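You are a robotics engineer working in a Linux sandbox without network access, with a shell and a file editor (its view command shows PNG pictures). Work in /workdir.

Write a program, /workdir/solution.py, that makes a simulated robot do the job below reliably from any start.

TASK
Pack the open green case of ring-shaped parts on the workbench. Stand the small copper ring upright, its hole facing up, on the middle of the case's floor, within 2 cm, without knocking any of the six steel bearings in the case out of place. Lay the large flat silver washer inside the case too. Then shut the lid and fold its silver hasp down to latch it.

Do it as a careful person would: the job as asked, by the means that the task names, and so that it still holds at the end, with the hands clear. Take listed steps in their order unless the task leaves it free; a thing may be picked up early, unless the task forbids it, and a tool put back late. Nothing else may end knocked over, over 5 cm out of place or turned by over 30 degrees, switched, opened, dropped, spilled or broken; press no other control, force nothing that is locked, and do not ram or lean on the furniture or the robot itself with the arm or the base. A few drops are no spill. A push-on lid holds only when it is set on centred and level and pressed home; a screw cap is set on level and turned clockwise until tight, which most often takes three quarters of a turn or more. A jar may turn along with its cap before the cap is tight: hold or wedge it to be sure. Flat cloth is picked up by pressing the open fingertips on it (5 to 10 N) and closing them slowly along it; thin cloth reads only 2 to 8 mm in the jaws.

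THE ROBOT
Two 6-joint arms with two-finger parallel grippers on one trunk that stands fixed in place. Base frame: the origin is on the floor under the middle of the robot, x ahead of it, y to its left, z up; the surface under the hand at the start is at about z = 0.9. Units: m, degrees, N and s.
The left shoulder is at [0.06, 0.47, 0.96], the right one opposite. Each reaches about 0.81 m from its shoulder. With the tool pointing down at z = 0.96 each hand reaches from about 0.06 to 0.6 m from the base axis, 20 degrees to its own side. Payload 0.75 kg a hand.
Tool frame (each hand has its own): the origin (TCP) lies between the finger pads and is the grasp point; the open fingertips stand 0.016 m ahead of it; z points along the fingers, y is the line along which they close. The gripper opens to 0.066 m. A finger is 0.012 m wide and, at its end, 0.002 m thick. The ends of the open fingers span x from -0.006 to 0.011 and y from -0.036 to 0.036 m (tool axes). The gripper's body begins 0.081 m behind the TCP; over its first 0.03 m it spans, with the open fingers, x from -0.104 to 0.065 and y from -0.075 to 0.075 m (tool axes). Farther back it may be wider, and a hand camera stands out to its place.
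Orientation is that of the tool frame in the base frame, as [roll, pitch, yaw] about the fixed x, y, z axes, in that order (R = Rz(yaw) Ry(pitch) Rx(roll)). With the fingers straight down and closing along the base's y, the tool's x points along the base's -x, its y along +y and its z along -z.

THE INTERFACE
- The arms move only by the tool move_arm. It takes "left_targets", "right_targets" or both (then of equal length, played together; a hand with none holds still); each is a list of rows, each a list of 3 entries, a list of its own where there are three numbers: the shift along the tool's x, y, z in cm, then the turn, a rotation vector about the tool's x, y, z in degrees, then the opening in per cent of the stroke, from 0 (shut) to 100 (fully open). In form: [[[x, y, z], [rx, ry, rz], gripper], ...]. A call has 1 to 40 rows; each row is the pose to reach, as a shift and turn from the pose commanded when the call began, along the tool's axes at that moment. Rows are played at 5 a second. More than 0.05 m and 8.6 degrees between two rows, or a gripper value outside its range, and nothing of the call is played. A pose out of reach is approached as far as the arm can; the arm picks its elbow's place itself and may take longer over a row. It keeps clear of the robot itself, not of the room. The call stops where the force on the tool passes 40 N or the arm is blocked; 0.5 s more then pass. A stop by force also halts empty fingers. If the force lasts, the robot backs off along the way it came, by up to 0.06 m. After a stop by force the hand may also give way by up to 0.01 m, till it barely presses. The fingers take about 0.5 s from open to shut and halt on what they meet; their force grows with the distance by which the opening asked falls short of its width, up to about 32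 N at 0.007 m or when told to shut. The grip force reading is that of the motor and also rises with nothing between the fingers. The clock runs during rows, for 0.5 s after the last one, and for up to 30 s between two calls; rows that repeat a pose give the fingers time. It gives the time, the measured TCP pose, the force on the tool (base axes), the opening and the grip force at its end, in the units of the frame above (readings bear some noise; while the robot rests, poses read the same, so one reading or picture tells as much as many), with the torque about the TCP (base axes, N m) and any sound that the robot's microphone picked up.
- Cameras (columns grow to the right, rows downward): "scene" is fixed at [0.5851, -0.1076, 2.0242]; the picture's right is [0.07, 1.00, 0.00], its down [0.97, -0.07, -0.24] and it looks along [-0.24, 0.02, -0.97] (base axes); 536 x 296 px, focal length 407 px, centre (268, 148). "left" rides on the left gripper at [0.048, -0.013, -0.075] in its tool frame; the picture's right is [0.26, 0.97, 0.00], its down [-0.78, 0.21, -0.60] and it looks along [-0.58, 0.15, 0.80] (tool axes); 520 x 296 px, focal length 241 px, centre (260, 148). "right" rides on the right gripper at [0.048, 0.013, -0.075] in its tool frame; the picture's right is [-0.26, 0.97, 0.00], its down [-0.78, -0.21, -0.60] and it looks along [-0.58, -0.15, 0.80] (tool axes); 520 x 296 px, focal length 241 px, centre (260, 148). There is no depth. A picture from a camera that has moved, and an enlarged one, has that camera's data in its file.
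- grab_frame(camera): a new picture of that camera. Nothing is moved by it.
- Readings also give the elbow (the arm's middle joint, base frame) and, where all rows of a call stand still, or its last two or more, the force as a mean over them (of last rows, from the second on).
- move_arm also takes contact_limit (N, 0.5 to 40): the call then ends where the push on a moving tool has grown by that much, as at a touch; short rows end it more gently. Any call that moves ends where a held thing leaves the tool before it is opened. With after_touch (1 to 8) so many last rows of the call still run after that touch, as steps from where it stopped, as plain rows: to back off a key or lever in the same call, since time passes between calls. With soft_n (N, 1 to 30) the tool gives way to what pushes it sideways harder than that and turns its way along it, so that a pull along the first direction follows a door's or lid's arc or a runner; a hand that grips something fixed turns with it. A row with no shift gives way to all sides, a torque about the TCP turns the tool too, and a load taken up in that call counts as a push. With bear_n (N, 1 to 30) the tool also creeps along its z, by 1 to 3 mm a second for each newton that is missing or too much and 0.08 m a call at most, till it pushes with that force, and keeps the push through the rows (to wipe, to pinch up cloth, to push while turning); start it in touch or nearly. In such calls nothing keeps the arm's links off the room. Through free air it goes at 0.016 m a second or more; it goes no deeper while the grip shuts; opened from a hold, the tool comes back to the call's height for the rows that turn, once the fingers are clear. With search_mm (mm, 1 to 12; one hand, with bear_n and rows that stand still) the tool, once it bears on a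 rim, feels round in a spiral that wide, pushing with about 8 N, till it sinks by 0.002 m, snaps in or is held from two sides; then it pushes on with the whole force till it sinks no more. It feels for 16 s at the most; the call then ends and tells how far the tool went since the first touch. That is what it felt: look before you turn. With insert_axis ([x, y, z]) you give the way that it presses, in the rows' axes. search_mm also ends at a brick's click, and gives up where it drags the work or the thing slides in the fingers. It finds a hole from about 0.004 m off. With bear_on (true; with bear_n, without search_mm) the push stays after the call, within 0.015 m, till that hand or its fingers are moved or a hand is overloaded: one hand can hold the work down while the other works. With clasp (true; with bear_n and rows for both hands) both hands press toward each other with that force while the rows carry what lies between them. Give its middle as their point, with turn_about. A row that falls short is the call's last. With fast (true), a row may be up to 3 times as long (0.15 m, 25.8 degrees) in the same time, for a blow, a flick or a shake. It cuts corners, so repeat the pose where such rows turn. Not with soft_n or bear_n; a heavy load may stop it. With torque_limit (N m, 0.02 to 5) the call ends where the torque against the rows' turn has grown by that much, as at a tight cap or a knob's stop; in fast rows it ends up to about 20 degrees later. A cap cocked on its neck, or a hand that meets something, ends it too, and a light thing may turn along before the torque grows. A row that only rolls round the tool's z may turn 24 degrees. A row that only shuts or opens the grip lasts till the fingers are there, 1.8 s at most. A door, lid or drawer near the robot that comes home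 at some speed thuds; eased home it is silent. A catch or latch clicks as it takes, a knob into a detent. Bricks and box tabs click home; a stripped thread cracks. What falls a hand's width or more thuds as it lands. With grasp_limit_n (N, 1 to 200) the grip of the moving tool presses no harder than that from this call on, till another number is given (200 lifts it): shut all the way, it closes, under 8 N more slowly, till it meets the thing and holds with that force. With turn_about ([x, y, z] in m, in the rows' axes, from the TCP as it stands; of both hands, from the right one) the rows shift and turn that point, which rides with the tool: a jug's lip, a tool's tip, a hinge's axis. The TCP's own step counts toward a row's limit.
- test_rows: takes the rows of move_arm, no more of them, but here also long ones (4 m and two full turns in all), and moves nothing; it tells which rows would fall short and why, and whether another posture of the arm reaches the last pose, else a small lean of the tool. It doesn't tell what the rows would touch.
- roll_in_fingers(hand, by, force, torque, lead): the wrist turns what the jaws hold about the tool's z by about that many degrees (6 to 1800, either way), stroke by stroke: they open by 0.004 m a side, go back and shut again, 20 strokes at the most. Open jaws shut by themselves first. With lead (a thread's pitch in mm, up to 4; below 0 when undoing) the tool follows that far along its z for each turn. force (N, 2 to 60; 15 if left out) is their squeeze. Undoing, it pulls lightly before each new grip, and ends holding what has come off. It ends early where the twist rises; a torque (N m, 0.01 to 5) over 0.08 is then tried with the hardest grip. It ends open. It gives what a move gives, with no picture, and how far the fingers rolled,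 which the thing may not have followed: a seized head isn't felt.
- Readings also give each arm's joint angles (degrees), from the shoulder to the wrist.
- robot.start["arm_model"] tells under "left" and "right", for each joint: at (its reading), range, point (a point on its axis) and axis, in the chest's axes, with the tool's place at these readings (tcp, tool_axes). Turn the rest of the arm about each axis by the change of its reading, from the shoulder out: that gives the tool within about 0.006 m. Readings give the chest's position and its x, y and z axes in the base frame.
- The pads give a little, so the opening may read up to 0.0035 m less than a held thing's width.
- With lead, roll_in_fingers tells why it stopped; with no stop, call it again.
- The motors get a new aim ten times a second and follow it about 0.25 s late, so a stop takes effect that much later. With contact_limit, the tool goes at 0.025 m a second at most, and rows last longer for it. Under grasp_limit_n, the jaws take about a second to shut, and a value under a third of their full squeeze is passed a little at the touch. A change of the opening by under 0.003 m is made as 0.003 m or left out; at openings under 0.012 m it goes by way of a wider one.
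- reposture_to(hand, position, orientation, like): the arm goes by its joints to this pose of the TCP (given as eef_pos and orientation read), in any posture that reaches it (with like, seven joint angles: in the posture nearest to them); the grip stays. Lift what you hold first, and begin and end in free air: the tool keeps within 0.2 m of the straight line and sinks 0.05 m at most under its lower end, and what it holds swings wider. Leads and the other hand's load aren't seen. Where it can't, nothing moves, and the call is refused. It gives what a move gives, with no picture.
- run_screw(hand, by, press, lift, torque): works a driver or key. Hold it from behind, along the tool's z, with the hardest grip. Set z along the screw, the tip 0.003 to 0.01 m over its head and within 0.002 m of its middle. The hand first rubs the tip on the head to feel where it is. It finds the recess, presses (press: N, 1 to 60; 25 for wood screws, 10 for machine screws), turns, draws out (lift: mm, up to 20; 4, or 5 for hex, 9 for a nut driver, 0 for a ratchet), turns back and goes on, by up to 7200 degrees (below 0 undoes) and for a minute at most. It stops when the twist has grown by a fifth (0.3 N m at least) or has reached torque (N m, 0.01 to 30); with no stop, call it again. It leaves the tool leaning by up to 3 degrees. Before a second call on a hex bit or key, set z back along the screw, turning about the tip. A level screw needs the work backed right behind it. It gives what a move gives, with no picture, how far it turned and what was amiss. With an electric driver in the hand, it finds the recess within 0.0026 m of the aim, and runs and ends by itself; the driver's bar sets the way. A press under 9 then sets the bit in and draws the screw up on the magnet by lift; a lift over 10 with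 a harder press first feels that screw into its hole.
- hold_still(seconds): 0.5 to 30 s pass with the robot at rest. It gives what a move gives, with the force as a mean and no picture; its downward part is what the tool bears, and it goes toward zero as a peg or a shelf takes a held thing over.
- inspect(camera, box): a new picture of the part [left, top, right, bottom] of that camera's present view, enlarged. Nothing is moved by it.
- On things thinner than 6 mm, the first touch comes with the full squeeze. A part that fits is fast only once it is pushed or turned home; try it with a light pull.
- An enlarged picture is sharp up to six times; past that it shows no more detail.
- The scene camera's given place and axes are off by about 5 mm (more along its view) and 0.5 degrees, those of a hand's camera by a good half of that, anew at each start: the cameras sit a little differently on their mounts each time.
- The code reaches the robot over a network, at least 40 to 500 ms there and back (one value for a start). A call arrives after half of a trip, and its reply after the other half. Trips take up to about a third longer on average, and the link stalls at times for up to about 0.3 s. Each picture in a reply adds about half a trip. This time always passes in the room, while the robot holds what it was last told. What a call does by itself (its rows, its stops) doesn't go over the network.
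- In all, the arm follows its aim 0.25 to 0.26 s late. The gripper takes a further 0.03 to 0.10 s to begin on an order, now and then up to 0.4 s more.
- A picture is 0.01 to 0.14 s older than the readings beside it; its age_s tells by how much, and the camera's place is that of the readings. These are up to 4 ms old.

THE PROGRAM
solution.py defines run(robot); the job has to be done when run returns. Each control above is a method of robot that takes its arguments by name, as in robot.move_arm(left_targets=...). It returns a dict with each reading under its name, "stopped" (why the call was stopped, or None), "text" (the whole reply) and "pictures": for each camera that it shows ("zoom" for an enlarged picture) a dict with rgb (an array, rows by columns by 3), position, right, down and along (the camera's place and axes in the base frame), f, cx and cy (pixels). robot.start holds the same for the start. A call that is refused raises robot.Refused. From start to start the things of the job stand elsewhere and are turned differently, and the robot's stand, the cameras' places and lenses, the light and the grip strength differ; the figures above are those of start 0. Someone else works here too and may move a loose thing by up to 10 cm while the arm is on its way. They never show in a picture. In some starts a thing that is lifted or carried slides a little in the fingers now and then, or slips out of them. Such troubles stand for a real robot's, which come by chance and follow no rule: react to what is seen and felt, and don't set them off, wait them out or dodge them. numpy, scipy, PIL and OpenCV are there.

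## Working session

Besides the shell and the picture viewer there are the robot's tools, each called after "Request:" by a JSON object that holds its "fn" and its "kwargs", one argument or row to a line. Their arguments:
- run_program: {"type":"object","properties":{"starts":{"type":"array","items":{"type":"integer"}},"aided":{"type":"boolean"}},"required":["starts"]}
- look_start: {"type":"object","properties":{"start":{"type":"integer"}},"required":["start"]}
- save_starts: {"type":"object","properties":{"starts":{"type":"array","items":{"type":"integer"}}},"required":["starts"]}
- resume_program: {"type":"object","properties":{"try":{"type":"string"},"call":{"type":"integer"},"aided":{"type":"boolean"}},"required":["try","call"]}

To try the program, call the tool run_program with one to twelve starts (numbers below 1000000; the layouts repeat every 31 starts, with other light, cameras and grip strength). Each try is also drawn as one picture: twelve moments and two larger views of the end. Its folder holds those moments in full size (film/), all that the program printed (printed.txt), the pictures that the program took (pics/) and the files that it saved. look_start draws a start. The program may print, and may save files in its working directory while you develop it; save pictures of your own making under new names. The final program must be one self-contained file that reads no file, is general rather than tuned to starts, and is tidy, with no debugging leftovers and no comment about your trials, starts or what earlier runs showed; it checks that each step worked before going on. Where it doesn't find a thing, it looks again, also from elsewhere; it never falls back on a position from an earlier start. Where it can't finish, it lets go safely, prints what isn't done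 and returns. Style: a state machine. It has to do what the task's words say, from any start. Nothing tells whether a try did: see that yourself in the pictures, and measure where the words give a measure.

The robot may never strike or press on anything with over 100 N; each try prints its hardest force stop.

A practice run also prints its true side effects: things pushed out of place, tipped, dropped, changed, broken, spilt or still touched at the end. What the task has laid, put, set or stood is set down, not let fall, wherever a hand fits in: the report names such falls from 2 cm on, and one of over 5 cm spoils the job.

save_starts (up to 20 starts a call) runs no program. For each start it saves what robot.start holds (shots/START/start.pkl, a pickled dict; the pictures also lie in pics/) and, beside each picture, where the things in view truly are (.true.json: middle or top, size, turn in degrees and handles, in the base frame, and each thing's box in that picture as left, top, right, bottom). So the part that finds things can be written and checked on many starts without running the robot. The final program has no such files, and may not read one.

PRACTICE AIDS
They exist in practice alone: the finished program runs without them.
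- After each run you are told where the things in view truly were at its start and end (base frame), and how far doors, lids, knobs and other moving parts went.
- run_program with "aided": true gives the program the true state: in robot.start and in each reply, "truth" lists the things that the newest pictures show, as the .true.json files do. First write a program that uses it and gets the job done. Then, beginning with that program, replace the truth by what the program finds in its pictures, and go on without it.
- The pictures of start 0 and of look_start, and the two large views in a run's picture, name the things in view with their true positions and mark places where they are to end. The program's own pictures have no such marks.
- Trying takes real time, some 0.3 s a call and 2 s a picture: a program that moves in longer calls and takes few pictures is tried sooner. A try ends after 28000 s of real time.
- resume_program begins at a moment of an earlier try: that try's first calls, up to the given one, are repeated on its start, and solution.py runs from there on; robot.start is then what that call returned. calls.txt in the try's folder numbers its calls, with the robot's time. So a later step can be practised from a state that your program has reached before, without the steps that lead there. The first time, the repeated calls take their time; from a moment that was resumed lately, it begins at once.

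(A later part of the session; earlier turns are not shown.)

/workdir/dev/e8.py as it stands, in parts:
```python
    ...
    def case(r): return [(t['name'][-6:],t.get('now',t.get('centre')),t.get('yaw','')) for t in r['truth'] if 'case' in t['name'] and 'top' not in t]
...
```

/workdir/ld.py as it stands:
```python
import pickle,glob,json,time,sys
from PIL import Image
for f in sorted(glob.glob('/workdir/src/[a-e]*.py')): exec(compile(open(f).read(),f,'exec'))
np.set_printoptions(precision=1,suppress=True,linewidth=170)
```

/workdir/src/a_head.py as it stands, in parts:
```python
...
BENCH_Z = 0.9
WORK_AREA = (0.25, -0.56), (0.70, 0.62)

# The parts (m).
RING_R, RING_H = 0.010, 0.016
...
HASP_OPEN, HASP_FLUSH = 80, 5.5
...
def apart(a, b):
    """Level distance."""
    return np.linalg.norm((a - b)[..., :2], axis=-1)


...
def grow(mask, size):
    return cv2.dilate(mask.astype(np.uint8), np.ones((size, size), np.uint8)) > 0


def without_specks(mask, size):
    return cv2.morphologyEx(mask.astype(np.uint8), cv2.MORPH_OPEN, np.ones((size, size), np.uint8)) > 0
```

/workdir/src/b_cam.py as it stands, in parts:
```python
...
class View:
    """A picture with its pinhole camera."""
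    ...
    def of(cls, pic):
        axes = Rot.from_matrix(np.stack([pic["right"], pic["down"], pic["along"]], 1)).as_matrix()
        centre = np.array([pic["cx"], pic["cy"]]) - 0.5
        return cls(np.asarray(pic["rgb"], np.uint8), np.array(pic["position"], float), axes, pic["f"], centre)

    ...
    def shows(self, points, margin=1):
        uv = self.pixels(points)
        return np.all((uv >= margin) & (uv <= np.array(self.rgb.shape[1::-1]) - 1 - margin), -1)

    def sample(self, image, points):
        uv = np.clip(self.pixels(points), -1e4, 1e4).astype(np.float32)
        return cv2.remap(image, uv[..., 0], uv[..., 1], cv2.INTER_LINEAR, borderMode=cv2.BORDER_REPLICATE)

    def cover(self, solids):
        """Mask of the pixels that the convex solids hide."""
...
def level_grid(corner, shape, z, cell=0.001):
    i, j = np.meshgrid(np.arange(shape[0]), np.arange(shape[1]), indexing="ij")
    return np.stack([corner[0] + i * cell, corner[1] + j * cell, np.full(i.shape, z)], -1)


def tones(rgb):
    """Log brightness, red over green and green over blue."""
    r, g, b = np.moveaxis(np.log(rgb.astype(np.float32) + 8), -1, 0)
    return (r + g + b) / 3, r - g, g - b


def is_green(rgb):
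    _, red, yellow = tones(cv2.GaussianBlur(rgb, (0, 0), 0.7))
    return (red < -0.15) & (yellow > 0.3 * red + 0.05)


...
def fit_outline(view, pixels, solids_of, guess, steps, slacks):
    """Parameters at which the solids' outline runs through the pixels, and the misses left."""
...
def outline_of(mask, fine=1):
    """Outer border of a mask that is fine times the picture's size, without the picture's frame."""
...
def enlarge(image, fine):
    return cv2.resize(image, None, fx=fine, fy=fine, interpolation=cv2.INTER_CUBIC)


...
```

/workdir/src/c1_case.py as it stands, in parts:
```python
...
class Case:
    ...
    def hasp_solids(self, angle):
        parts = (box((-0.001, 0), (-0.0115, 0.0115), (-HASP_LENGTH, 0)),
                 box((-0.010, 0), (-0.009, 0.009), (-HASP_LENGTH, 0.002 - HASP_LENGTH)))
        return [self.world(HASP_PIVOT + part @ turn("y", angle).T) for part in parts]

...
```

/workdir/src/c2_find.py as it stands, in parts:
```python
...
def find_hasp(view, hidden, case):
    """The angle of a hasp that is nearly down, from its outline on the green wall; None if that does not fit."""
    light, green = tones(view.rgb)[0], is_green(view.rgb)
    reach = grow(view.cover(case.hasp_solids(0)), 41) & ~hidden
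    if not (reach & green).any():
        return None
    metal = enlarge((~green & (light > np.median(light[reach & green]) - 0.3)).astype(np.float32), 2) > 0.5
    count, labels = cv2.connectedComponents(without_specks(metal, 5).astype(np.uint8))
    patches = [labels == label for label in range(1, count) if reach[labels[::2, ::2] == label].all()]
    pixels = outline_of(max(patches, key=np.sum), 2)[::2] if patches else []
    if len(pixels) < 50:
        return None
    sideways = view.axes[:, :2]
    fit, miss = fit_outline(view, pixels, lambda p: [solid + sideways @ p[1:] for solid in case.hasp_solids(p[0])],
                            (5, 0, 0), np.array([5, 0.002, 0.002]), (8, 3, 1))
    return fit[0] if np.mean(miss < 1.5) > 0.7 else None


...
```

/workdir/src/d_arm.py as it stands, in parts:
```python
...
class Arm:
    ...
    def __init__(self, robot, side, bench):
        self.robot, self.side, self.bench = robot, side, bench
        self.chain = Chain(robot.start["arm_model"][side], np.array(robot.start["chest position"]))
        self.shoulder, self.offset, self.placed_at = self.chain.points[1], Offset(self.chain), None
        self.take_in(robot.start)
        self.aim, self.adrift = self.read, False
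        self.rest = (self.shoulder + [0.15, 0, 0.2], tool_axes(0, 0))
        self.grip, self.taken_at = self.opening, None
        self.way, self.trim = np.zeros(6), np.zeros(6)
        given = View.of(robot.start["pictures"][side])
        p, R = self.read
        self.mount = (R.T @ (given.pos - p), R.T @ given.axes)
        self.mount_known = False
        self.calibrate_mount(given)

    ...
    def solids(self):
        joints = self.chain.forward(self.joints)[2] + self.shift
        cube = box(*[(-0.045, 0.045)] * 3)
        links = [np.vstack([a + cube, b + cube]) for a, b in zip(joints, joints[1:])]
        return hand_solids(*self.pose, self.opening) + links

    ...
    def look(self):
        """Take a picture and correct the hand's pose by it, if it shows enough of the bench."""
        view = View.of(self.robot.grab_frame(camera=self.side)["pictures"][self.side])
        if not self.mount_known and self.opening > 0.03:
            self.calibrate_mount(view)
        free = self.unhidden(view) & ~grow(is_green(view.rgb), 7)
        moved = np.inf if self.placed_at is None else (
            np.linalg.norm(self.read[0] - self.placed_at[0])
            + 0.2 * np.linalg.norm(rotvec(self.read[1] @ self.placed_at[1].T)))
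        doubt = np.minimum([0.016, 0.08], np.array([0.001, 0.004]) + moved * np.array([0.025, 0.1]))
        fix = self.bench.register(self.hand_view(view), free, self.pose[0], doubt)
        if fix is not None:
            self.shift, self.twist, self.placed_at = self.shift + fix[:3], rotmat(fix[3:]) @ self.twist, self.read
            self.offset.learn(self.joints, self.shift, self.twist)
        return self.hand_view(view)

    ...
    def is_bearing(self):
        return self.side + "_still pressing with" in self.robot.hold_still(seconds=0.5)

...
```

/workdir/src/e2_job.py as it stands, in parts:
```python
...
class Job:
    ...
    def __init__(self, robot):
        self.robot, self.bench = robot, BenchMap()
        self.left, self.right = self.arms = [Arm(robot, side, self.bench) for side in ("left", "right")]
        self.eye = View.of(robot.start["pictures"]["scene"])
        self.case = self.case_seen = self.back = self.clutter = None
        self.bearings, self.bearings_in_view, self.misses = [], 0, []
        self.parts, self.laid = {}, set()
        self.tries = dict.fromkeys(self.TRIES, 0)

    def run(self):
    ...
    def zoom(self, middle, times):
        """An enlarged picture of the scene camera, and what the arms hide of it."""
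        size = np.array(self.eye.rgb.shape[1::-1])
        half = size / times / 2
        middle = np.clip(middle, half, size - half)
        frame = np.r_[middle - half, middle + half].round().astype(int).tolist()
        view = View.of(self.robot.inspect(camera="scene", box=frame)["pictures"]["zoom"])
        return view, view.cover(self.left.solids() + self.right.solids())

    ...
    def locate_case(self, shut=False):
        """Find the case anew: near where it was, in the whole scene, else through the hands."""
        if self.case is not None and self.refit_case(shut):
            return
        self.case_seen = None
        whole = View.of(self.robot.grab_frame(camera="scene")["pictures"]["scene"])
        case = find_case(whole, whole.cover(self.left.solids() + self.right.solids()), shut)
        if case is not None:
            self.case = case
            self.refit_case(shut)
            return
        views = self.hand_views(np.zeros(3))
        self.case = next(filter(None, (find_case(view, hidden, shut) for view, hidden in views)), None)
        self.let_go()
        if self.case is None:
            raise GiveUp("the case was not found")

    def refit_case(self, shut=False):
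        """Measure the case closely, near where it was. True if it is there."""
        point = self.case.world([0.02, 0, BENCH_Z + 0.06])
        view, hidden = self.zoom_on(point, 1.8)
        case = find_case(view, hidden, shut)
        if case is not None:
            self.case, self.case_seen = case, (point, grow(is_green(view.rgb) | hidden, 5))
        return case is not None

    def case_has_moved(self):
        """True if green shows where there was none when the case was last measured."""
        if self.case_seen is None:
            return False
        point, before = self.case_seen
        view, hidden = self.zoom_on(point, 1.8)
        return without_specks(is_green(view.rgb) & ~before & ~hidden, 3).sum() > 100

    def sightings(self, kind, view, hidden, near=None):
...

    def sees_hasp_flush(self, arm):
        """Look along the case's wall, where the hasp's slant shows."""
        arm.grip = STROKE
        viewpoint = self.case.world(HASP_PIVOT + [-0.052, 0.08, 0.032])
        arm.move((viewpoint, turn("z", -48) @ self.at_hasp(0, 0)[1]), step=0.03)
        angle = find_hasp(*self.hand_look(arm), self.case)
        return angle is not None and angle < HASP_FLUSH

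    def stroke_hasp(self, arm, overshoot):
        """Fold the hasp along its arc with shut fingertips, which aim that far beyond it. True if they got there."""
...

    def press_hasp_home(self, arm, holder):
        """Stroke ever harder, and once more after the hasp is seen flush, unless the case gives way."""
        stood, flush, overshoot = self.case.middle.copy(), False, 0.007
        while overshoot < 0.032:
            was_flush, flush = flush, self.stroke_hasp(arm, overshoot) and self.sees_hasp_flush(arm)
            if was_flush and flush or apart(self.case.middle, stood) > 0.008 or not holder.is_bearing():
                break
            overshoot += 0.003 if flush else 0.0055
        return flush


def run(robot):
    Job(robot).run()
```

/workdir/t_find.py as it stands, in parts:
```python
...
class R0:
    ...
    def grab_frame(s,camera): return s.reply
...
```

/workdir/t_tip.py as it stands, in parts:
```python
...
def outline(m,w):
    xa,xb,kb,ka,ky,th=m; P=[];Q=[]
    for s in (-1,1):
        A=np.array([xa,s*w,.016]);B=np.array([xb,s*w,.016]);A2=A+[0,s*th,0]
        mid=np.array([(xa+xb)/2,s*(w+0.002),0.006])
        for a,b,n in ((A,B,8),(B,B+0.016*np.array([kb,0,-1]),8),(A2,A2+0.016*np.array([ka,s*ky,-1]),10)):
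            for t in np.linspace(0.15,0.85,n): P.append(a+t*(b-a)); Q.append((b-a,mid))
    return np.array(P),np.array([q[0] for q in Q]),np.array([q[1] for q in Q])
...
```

View /workdir/my/a.png

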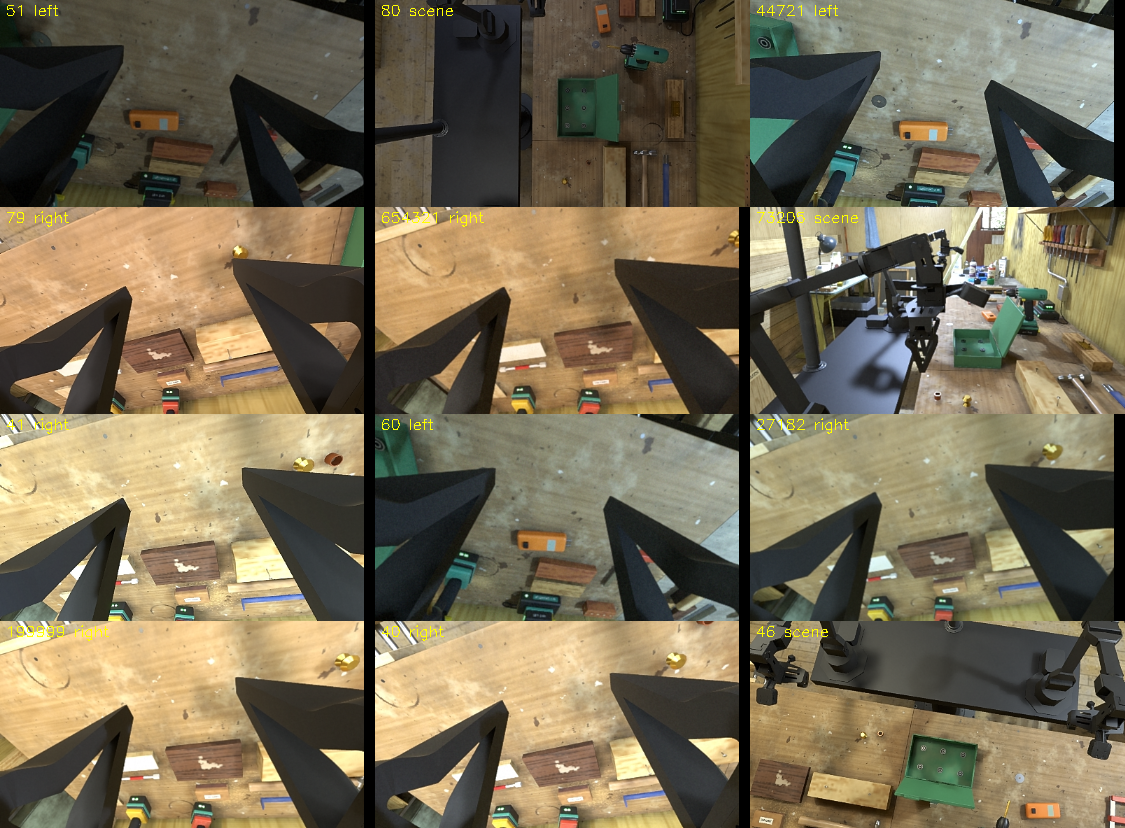

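```bash
cd /workdir && cat > t_hs2.py <<'E'
from t_hs import *
def fh(view, hidden, case, step, soft, dark):
    light, red, _ = tones(cv2.GaussianBlur(view.rgb, (0, 0), soft) if soft else view.rgb)
    reach = grow(view.cover(case.hasp_solids(0)), 41) & ~hidden
    wall = reach & (red < np.percentile(red[reach], 50))
    level = np.minimum(red - np.median(red[wall]) - step, light - np.median(light[wall]) + dark)
    metal = enlarge(level, 2) > 0
    count, labels = cv2.connectedComponents(without_specks(metal, 5).astype(np.uint8))
    patches = [labels == label for label in range(1, count) if reach[labels[::2, ::2] == label].all()]
    pixels = outline_of(max(patches, key=np.sum), 2)[::2] if patches else []
    if len(pixels) < 50: return np.nan, 0
    sideways = view.axes[:, :2]
    fit, miss = fit_outline(view, pixels, lambda p: [solid + sideways @ p[1:] for solid in case.hasp_solids(p[0])], (5, 0, 0), np.array([5, 0.002, 0.002]), (8, 3, 1))
    return fit[0], np.mean(miss < 1.5)
np.set_printoptions(precision=2)
T=np.array([d['true'] for d in D]); old=np.array([np.nan if d['old'] is None else d['old'] for d in D]); print(len(D),'old',np.nanpercentile((old-T)[T<10],[0,5,50,95,100]),np.isnan(old).sum())
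for step in (0.16,0.2,0.24,0.28):
  for soft,dark in((0,0.3),(0.7,0.3)):
    R=np.array([fh(d['V'],d['hidden'],d['C'],step,soft,dark) for d in D]); e=R[:,0]-T
    print(step,soft,dark,'err',np.nanpercentile(e[T<10],[0,5,50,95,100]),'nan',np.isnan(e).sum(),'fit',np.percentile(R[T<10,1],[0,5,50]),'big',R[T>=10,0].round(0),R[T>=10,1])
print(T[T>=10])
E
python t_hs2.py
```

```text
78 old [-2.92 -1.46  0.3   3.71  6.98] 10
0.16 0 0.3 err [0.42 1.2  2.53 4.4  7.73] nan 0 fit [0.7  0.84 0.99] big [19. 23. 21. 12.] [0.94 1.   1.   0.99]
0.16 0.7 0.3 err [1.28 1.85 3.67 5.49 8.47] nan 0 fit [0.68 0.81 0.97] big [21. 24. 22. 13.] [1. 1. 1. 1.]
0.2 0 0.3 err [-0.17  0.69  1.91  3.42  6.65] nan 0 fit [0.72 0.9  1.  ] big [19. 22. 21. 12.] [0.92 0.99 0.98 0.98]
0.2 0.7 0.3 err [0.51 1.04 2.52 4.03 7.56] nan 0 fit [0.67 0.86 1.  ] big [21. 23. 21. 12.] [1.   0.99 1.   0.99]
0.24 0 0.3 err [-0.89  0.03  1.15  2.29  5.31] nan 0 fit [0.75 0.94 1.  ] big [18. 22. 20. 11.] [0.92 0.98 0.97 0.95]
0.24 0.7 0.3 err [-0.48  0.28  1.38  2.48  5.95] nan 0 fit [0.73 0.95 1.  ] big [20. 22. 20. 12.] [0.95 0.98 1.   0.98]
0.28 0 0.3 err [-1.67 -0.91  0.28  1.46  3.82] nan 0 fit [0.76 0.95 0.99] big [16. 21. 19. 11.] [0.9  0.95 0.94 0.94]
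0.28 0.7 0.3 err [-1.55 -0.58  0.2   1.47  4.26] nan 0 fit [0.75 0.94 0.99] big [19. 21. 19. 11.] [0.94 0.94 0.95 0.94]
[20.4 22.7 21.3 12.3]
```

```bash
cd /workdir && cp -r src src_v1 && python - <<'E'
def rep(a,b):
    global s
    assert s.count(a)==1,(a,s.count(a)); s=s.replace(a,b)
p='src/b_cam.py'; s=open(p).read()
rep('''def is_green(rgb):''','''class Camera:
    """One of the robot's cameras. The wood in its first picture tells its colour cast, which is taken out."""

    def __init__(self, robot, name):
        self.robot, self.name = robot, name
        view = View.of(robot.start["pictures"][name])
        grid = level_grid(WORK_AREA[0], (32, 118), BENCH_Z, 0.01)
        light, red, yellow = (view.sample(tone, grid) for tone in tones(cv2.GaussianBlur(view.rgb, (0, 0), 1)))
        wood, cast = view.shows(grid) & (red > -0.1), np.zeros(3)
        if wood.sum() > 100:
            wood &= light >= np.percentile(light[wood], 30)
            cast[::2] = np.median(red[wood]) - WOOD_RED, WOOD_YELLOW - np.median(yellow[wood])
        curves = [np.interp(range(256), (0, 200, 255), (0, 200 * gain, 255)) for gain in np.exp(-cast.clip(-0.22, 0.22))]
        self.curves = np.round(curves).astype(np.uint8)
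        self.first = self.view(robot.start["pictures"][name])

    def view(self, picture):
        view = View.of(picture)
        view.rgb = self.curves[np.arange(3), view.rgb]
        return view

    def grab(self):
        return self.view(self.robot.grab_frame(camera=self.name)["pictures"][self.name])

    def zoom(self, frame):
        return self.view(self.robot.inspect(camera=self.name, box=frame)["pictures"]["zoom"])


def is_green(rgb):''')
rep('''        curves = [np.interp(range(256), (0, 200, 255), (0, 200 * gain, 255)) for gain in np.exp(-cast.clip(-0.22, 0.22))]
        self.curves = np.round(curves).astype(np.uint8)
''','''        knees = 200 * np.exp(-cast.clip(-0.22, 0.22))
        self.curves = np.round([np.interp(range(256), (0, 200, 255), (0, k, 255)) for k in knees]).astype(np.uint8)
''')
open(p,'w').write(s)

p='src/a_head.py'; s=open(p).read()
rep("WORK_AREA = (0.25, -0.56), (0.70, 0.62)\n","WORK_AREA = (0.25, -0.56), (0.70, 0.62)\nWOOD_RED, WOOD_YELLOW = 0.10, 0.22\n")
open(p,'w').write(s)

p='src/c2_find.py'; s=open(p).read()
rep('''    light, green = tones(view.rgb)[0], is_green(view.rgb)
    reach = grow(view.cover(case.hasp_solids(0)), 41) & ~hidden
    if not (reach & green).any():
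        return None
    metal = enlarge((~green & (light > np.median(light[reach & green]) - 0.3)).astype(np.float32), 2) > 0.5
''','''    light, red, _ = tones(cv2.GaussianBlur(view.rgb, (0, 0), 0.7))
    reach = grow(view.cover(case.hasp_solids(0)), 41) & ~hidden
    if reach.sum() < 1000:
        return None
    wall = reach & (red <= np.median(red[reach]))
    metal = enlarge(np.minimum(red - np.median(red[wall]) - 0.28, light - np.median(light[wall]) + 0.3), 2) > 0
''')
open(p,'w').write(s)

p='src/d_arm.py'; s=open(p).read()
rep('''        given = View.of(robot.start["pictures"][side])
        p, R = self.read
''','''        self.camera = Camera(robot, side)
        given, (p, R) = self.camera.first, self.read
''')
rep('''View.of(self.robot.grab_frame(camera=self.side)["pictures"][self.side])''','self.camera.grab()')
open(p,'w').write(s)

p='src/e2_job.py'; s=open(p).read()
rep('''        self.eye = View.of(robot.start["pictures"]["scene"])
        self.case = self.case_seen = self.back = self.clutter = None
''','''        self.scene = Camera(robot, "scene")
        self.eye = self.scene.first
        self.case = self.case_seen = self.back = self.clutter = None
        self.stray_green = 100
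''')
rep('''View.of(self.robot.inspect(camera="scene", box=frame)["pictures"]["zoom"])''','self.scene.zoom(frame)')
rep('''View.of(self.robot.grab_frame(camera="scene")["pictures"]["scene"])''','self.scene.grab()')
rep('''grow(is_green(view.rgb) | hidden, 5))''','''grow(is_green(view.rgb) | view.cover(case.solids()) | hidden, 5))''')
rep('''            self.case, self.case_seen = case, (point, grow(is_green(view.rgb) | view.cover(case.solids()) | hidden, 5))
''','''            covered = is_green(view.rgb) | view.cover(case.solids()) | hidden
            self.case, self.case_seen = case, (point, grow(covered, 5))
''')
rep('''        """True if green shows where there was none when the case was last measured."""''','''        """True if new green shows outside the case's last outline. Each alarm raises the bar for the next."""''')
rep('''        return without_specks(is_green(view.rgb) & ~before & ~hidden, 3).sum() > 100
''','''        new_green = without_specks(is_green(view.rgb) & ~before & ~hidden, 3).sum()
        moved = new_green > self.stray_green
        if moved:
            self.stray_green = 2 * new_green
        return moved
''')
rep('''    def sees_hasp_flush(self, arm):
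        """Look along the case's wall, where the hasp's slant shows."""''','''    def hasp_angle(self, arm):
        """Look along the case's wall, where the hasp's slant shows. It counts as open unless it is seen down."""''')
rep("        return angle is not None and angle < HASP_FLUSH\n","        return HASP_OPEN if angle is None else angle\n")
a=s.index("    def press_hasp_home("); b=s.index("def run(robot):")
s=s[:a]+'''    def press_hasp_home(self, arm, holder):
        """Stroke ever harder, and once more after the hasp is seen flush, unless the case gives way first."""
        stood, angle, overshoot = self.case.middle.copy(), HASP_OPEN, 0.007
        while overshoot < 0.032:
            before, angle = angle, self.hasp_angle(arm) if self.stroke_hasp(arm, overshoot) else HASP_OPEN
            if apart(self.case.middle, stood) > 0.006:
                return min(before, angle) < 2 * HASP_FLUSH
            if max(before, angle) < HASP_FLUSH or not holder.is_bearing():
                break
            overshoot += 0.003 if angle < HASP_FLUSH else 0.0055
        return angle < HASP_FLUSH


'''+s[b:]
open(p,'w').write(s)
E
grep -n "View.of" src/*.py; grep -h "stroke_hasp\|find_hasp" runs/036_start1001/trace.txt | cut -c1-100 | head -16
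cat > t_hs3.py <<'E'
from t_hs import *
class R:
    def __init__(s,st): s.start=st
np.set_printoptions(precision=2); cams={}; E=[]
for d in D:
    if d['run'] not in cams: cams[d['run']]=Camera(R(pickle.load(open('runs/%s/log.pkl'%d['run'],'rb'))[0][2]),'left')
    v=d['V']; v.rgb=cams[d['run']].curves[np.arange(3),v.rgb]; a=find_hasp(v,d['hidden'],d['C']); E.append(np.nan if a is None else a-d['true'])
    if not abs(E[-1])<2: print(d['run'],d['i'],a,d['true'])
print(np.nanpercentile(E,[0,5,50,95,100]),v.rgb.flags['C_CONTIGUOUS'],v.rgb.shape)
E
python t_hs3.py
```

```text
src/b_cam.py:60:        view = View.of(robot.start["pictures"][name])
src/b_cam.py:72:        view = View.of(picture)
92 t130 stroke_hasp fold_hasp True 7.0 Case([450.5  55.1] 0.2 0.0)
94 t133 find_hasp 6.982533750812033
100 t146 stroke_hasp fold_hasp True 12.5 Case([450.5  55.1] 0.2 0.0)
102 t150 find_hasp 6.540964603755629
108 t164 stroke_hasp fold_hasp True 18.0 Case([450.5  55.1] 0.2 0.0)
110 t167 find_hasp 6.289540476573437
118 t184 stroke_hasp fold_hasp True 23.5 Case([459.3  55.1] 0.2 0.0)
120 t187 find_hasp None
136 t222 stroke_hasp fold_hasp True 7.0 Case([461.1  52.4] -3.4 0.0)
138 t225 find_hasp None
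144 t239 stroke_hasp fold_hasp True 12.5 Case([461.3  52.4] -3.4 0.0)
146 t242 find_hasp None
152 t257 stroke_hasp fold_hasp True 18.0 Case([463.2  52.3] -3.4 0.0)
154 t260 find_hasp None
160 t275 stroke_hasp fold_hasp True 23.5 Case([472.   51.7] -3.4 0.0)
162 t279 find_hasp None
031_start185 142 4.112620139011346 -0.0
034_start12 49 10.216629470637354 12.3
036_start1001 206 3.7421992512754496 -0.0
[-2.08 -1.29  0.15  1.27  4.11] True (296, 520, 3)
```

```bash
cd /workdir && ls && cat mk.sh final.sh && wc -l src/*.py && cat src/a_head.py src/b_cam.py
```

```text
crop.py
dev
final.sh
hasp
keep_final_v1.py
ld.py
m.py
mk.sh
mont.py
my
pics
replay_hasp.py
runs
shots
sm.py
solution.py
src
src_v1
start0
t_b2.py
t_b3.py
t_bear.py
t_c2.py
t_case.py
t_case2.py
t_clut.py
t_col.py
t_ev.py
t_find.py
t_got.py
t_gr.py
t_gr2.py
t_hasp.py
t_hasp0.py
t_hasp2.py
t_hasp3.py
t_hasp4.py
t_hasp5.py
t_hasp6.py
t_hs.py
t_hs2.py
t_hs3.py
t_lag.py
t_lat.py
t_lid.py
t_ly.py
t_mount.py
t_mount2.py
t_mv.py
t_off.py
t_off2.py
t_off3.py
t_plan.py
t_reg.py
t_ring0.py
t_shots.py
t_shots2.py
t_slide.py
t_tip.py
t_var.py
tab.py
v.py
#!/bin/bash
cd /workdir; cat src/[a-e]*.py dev/trace.py "$@" > solution.py
#!/bin/bash
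cd /workdir; python - <<'P'
import glob
open('solution.py','w').write('\n\n\n'.join(open(f).read().strip('\n') for f in sorted(glob.glob('src/[a-e]*.py')))+'\n')
P
   84 src/a_head.py
  215 src/b_cam.py
   72 src/c1_case.py
  185 src/c2_find.py
  297 src/d_arm.py
  200 src/e1_plan.py
  478 src/e2_job.py
 1531 total
"""Pack the bearing case: stand the copper ring in it, add the washer, shut the lid, latch the hasp.

All places are kept in the frame of a top view of the bench that is stitched from the scene camera.
Each hand finds its true pose in that frame by matching its own camera against the wood's grain.
"""
from dataclasses import dataclass

import cv2
import numpy as np
from scipy.optimize import least_squares
from scipy.spatial.transform import Rotation as Rot

UP = np.array([0.0, 0.0, 1.0])
BENCH_Z = 0.9
WORK_AREA = (0.25, -0.56), (0.70, 0.62)
WOOD_RED, WOOD_YELLOW = 0.10, 0.22

# The parts (m).
RING_R, RING_H = 0.010, 0.016
WASHER_R, WASHER_H = 0.018, 0.002
BEARING_R, BEARING_H, BEARING_COUNT = 0.011, 0.007, 6
CASE_X, CASE_Y, CASE_H, CASE_WALL = 0.085, 0.130, 0.048, 0.007
FLOOR_Z = BENCH_Z + 0.005
LID_T = 0.012
HASP_PIVOT = np.array([-0.088, 0.0, BENCH_Z + 0.057])
HASP_LENGTH = 0.030
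HASP_OPEN, HASP_FLUSH = 80, 5.5

# The hand (m, tool axes).
STROKE = 0.066
TIP = np.array([0.0032, 0.0, 0.016])
TIP_HALF = 0.0048
WRIST_BACK = 0.2
TIP_SKIN = 0.002
WRIST_REACH = 0.585
CARRY_Z = BENCH_Z + 0.086
PRESS = 0.006


def unit(v):
    return v / np.linalg.norm(v)


def apart(a, b):
    """Level distance."""
    return np.linalg.norm((a - b)[..., :2], axis=-1)


def turn(axis, degrees):
    return Rot.from_euler(axis, degrees, degrees=True).as_matrix()


def rotvec(R):
    return Rot.from_matrix(R).as_rotvec()


def rotmat(v):
    return Rot.from_rotvec(v).as_matrix()


def tool_axes(heading, lean):
    """Tool with level jaws; its fingers point down and, by lean, along heading (the tool's -x)."""
    return turn("z", heading) @ turn("y", 180 - lean)


def pointing(fingers, ahead):
    """Tool whose fingers point the given way, with its -x as near to ahead as may be."""
    z = unit(np.array(fingers, float))
    x = unit((z @ ahead) * z - ahead)
    return np.stack([x, np.cross(z, x), z], 1)


def box(xs, ys, zs):
    return np.array([(x, y, z) for x in xs for y in ys for z in zs], float)


def grow(mask, size):
    return cv2.dilate(mask.astype(np.uint8), np.ones((size, size), np.uint8)) > 0


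def without_specks(mask, size):
    return cv2.morphologyEx(mask.astype(np.uint8), cv2.MORPH_OPEN, np.ones((size, size), np.uint8)) > 0


# ---------------------------------------------------------------- pictures

class View:
    """A picture with its pinhole camera."""

    def __init__(self, rgb, pos, axes, f, centre):
        self.rgb, self.pos, self.axes, self.f, self.centre = rgb, pos, axes, f, centre

    @classmethod
    def of(cls, pic):
        axes = Rot.from_matrix(np.stack([pic["right"], pic["down"], pic["along"]], 1)).as_matrix()
        centre = np.array([pic["cx"], pic["cy"]]) - 0.5
        return cls(np.asarray(pic["rgb"], np.uint8), np.array(pic["position"], float), axes, pic["f"], centre)

    def placed(self, pos, axes):
        return View(self.rgb, pos, axes, self.f, self.centre)

    def pixels(self, points):
        q = (np.asarray(points, float) - self.pos) @ self.axes
        return self.centre + self.f * q[..., :2] / np.maximum(q[..., 2:], 1e-3)

    def on_level(self, pixels, z):
        q = (np.asarray(pixels, float) - self.centre) / self.f
        ray = np.concatenate([q, np.ones_like(q[..., :1])], -1) @ self.axes.T
        return self.pos + ray * (z - self.pos[2]) / np.minimum(ray[..., 2:], -1e-3)

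    def shows(self, points, margin=1):
        uv = self.pixels(points)
        return np.all((uv >= margin) & (uv <= np.array(self.rgb.shape[1::-1]) - 1 - margin), -1)

    def sample(self, image, points):
        uv = np.clip(self.pixels(points), -1e4, 1e4).astype(np.float32)
        return cv2.remap(image, uv[..., 0], uv[..., 1], cv2.INTER_LINEAR, borderMode=cv2.BORDER_REPLICATE)

    def cover(self, solids):
        """Mask of the pixels that the convex solids hide."""
        mask = np.zeros(self.rgb.shape[:2], np.uint8)
        for solid in solids:
            uv = np.clip(self.pixels(solid), -5000, 5000).round().astype(np.int32)
            cv2.fillConvexPoly(mask, cv2.convexHull(uv), 1)
        return mask > 0


def level_grid(corner, shape, z, cell=0.001):
    i, j = np.meshgrid(np.arange(shape[0]), np.arange(shape[1]), indexing="ij")
    return np.stack([corner[0] + i * cell, corner[1] + j * cell, np.full(i.shape, z)], -1)


def tones(rgb):
    """Log brightness, red over green and green over blue."""
    r, g, b = np.moveaxis(np.log(rgb.astype(np.float32) + 8), -1, 0)
    return (r + g + b) / 3, r - g, g - b


class Camera:
    """One of the robot's cameras. The wood in its first picture tells its colour cast, which is taken out."""

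    def __init__(self, robot, name):
        self.robot, self.name = robot, name
        view = View.of(robot.start["pictures"][name])
        grid = level_grid(WORK_AREA[0], (32, 118), BENCH_Z, 0.01)
        light, red, yellow = (view.sample(tone, grid) for tone in tones(cv2.GaussianBlur(view.rgb, (0, 0), 1)))
        wood, cast = view.shows(grid) & (red > -0.1), np.zeros(3)
        if wood.sum() > 100:
            wood &= light >= np.percentile(light[wood], 30)
            cast[::2] = np.median(red[wood]) - WOOD_RED, WOOD_YELLOW - np.median(yellow[wood])
        knees = 200 * np.exp(-cast.clip(-0.22, 0.22))
        self.curves = np.round([np.interp(range(256), (0, 200, 255), (0, k, 255)) for k in knees]).astype(np.uint8)
        self.first = self.view(robot.start["pictures"][name])

    def view(self, picture):
        view = View.of(picture)
        view.rgb = self.curves[np.arange(3), view.rgb]
        return view

    def grab(self):
        return self.view(self.robot.grab_frame(camera=self.name)["pictures"][self.name])

    def zoom(self, frame):
        return self.view(self.robot.inspect(camera=self.name, box=frame)["pictures"]["zoom"])


def is_green(rgb):
    _, red, yellow = tones(cv2.GaussianBlur(rgb, (0, 0), 0.7))
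    return (red < -0.15) & (yellow > 0.3 * red + 0.05)


def outside_by(view, solids, pixels):
    """Signed distance of the pixels from the joint outline of convex solids."""
    distances = []
    for solid in solids:
        uv = view.pixels(solid)
        hull = uv[cv2.convexHull(uv.astype(np.float32), returnPoints=False)[:, 0]]
        edge = np.roll(hull, -1, 0) - hull
        normal = edge[:, ::-1] * [1, -1] / np.maximum(np.linalg.norm(edge, axis=1, keepdims=True), 1e-9)
        distances.append((pixels @ normal.T - (hull * normal).sum(1)).max(1))
    return np.min(distances, 0)


def fit_outline(view, pixels, solids_of, guess, steps, slacks):
    """Parameters at which the solids' outline runs through the pixels, and the misses left."""
    x = np.array(guess, float) / steps
    for slack in slacks:
        fit = least_squares(lambda p: outside_by(view, solids_of(p * steps), pixels), x,
                            loss="cauchy", f_scale=slack, max_nfev=25)
        x = fit.x
    return x * steps, np.abs(fit.fun)


def outline_of(mask, fine=1):
    """Outer border of a mask that is fine times the picture's size, without the picture's frame."""
    contours, _ = cv2.findContours(mask.astype(np.uint8), cv2.RETR_EXTERNAL, cv2.CHAIN_APPROX_NONE)
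    if not contours:
        return np.zeros((0, 2))
    points = np.concatenate(contours)[:, 0]
    inner = np.all((points > 0) & (points < np.array(mask.shape[::-1]) - 1), 1)
    return (points[inner] + 0.5) / fine - 0.5


def enlarge(image, fine):
    return cv2.resize(image, None, fx=fine, fy=fine, interpolation=cv2.INTER_CUBIC)


def grain(rgb, valid):
    """Fine texture of a top view, free of light and shade."""
    light, weight = tones(rgb)[0], valid.astype(np.float32)

    def blur(sigma):
        return cv2.GaussianBlur(light * weight, (0, 0), sigma) / (cv2.GaussianBlur(weight, (0, 0), sigma) + 1e-4)
    return np.clip(blur(1.0) - blur(5.0), -0.15, 0.15) * weight


class BenchMap:
    """Top view of the bench, one cell a millimetre."""
    CORNER, SHAPE, PATCH = np.array([0.2, -0.62]), (520, 1240), 12

    def __init__(self):
        self.grid = level_grid(self.CORNER, self.SHAPE, BENCH_Z)
        self.rgb = np.zeros(self.SHAPE + (3,), np.uint8)
        self.seen = np.zeros(self.SHAPE, bool)
        self.grain = np.zeros(self.SHAPE, np.float32)

    def add(self, view, hidden=None):
        new = view.shows(self.grid)
        if hidden is not None:
            new &= view.sample(hidden.astype(np.float32), self.grid) < 0.01
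        self.rgb[new] = view.sample(view.rgb, self.grid)[new]
        self.seen |= new

    def finish(self):
        self.grain = grain(self.rgb, self.seen & ~grow(is_green(self.rgb), 7))

    def matches(self, view, free, reach):
        """Pixels of the view, and the places on the bench whose grain they show."""
        half = self.PATCH
        middle = (view.pos[:2] + 0.05 * view.axes[:2, 2] - self.CORNER) * 1000
        (i0, j0), (i1, j1) = (np.clip(middle + d, 0, self.SHAPE).astype(int) for d in (-200, 200))
        grid = self.grid[i0:i1, j0:j1]
        ray = grid - view.pos
        valid = view.shows(grid) & (view.sample(free.astype(np.float32), grid) > 0.99)
        valid &= -ray[..., 2] > 0.45 * np.linalg.norm(ray, axis=-1)
        seen = grain(view.sample(cv2.GaussianBlur(view.rgb, (0, 0), 0.6), grid), valid)
        filled = cv2.boxFilter(valid.astype(np.float32), -1, (2 * half + 1,) * 2, borderType=cv2.BORDER_CONSTANT)
        pixels, places = [], []
        for i, j in np.argwhere(filled[half:-half:8, half:-half:8] > 0.85) * 8:
            a, b = max(0, i0 + i - reach), max(0, j0 + j - reach)
            window = self.grain[a:i0 + i + 2 * half + reach + 1, b:j0 + j + 2 * half + reach + 1]
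            score = cv2.matchTemplate(window, seen[i:i + 2 * half + 1, j:j + 2 * half + 1], cv2.TM_CCOEFF_NORMED)
            peak = sharp_peak(score)
            if peak is not None:
                pixels.append(view.pixels(grid[i + half, j + half]))
                places.append(self.CORNER + (peak + [a + half, b + half]) / 1000)
        return np.reshape(pixels, (-1, 2)), np.reshape(places, (-1, 2))

    def register(self, view, free, pivot, doubt):
        """Shift and turn about pivot that set the view right, or None; doubt is (m, rad) of the guess."""
        prior = np.diag(1 / np.repeat(doubt, 3) ** 2)
        x = np.zeros(6)

        def moved(x):
            R = rotmat(x[3:])
            return view.placed(pivot + x[:3] + R @ (view.pos - pivot), R @ view.axes)

        def misses(x):
            return moved(x).on_level(pixels, BENCH_Z)[:, :2] - places

        for reach, slacks in ((int(8 + 2500 * doubt[0]), (0.005, 0.003, 0.0015)), (8, (0.0015,)), (4, (0.0007,))):
            pixels, places = self.matches(moved(x), free, reach)
            if len(pixels) < 15:
                return None
            if reach > 8:
                miss = misses(x)
                x[:2] -= miss[np.argmax((np.linalg.norm(miss[:, None] - miss, axis=2) < 0.005).sum(1))]
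            for slack in np.repeat(slacks, 4):
                miss = misses(x)
                weight = 0.5 / slack / (1 + (miss ** 2).sum(1, keepdims=True) / slack ** 2)
                J = np.stack([((misses(x + 1e-5 * d) - miss) * weight).ravel() / 1e-5 for d in np.eye(6)], 1)
                x = x - np.linalg.solve(J.T @ J + prior, J.T @ (miss * weight).ravel() + prior @ x)
        good = np.linalg.norm(misses(x), axis=1) < 0.001
        return x if good.sum() >= 15 and good.mean() > 0.6 else None


def sharp_peak(score):
    """Place of a correlation's peak, if that is high and sharp both ways."""
    i, j = np.unravel_index(np.argmax(score), score.shape)
    if score[i, j] < 0.6 or not (0 < i < score.shape[0] - 1 and 0 < j < score.shape[1] - 1):
        return None
    n = score[i - 1:i + 2, j - 1:j + 2].astype(float)
    mixed = (n[0, 2] + n[2, 0] - n[0, 0] - n[2, 2]) / 4
    bend = np.array([[2 * n[1, 1] - n[0, 1] - n[2, 1], mixed], [mixed, 2 * n[1, 1] - n[1, 0] - n[1, 2]]])
    if np.linalg.eigvalsh(bend)[0] < 0.012:
        return None
    return np.array([i, j]) + np.linalg.solve(bend, [(n[2, 1] - n[0, 1]) / 2, (n[1, 2] - n[1, 0]) / 2])
```

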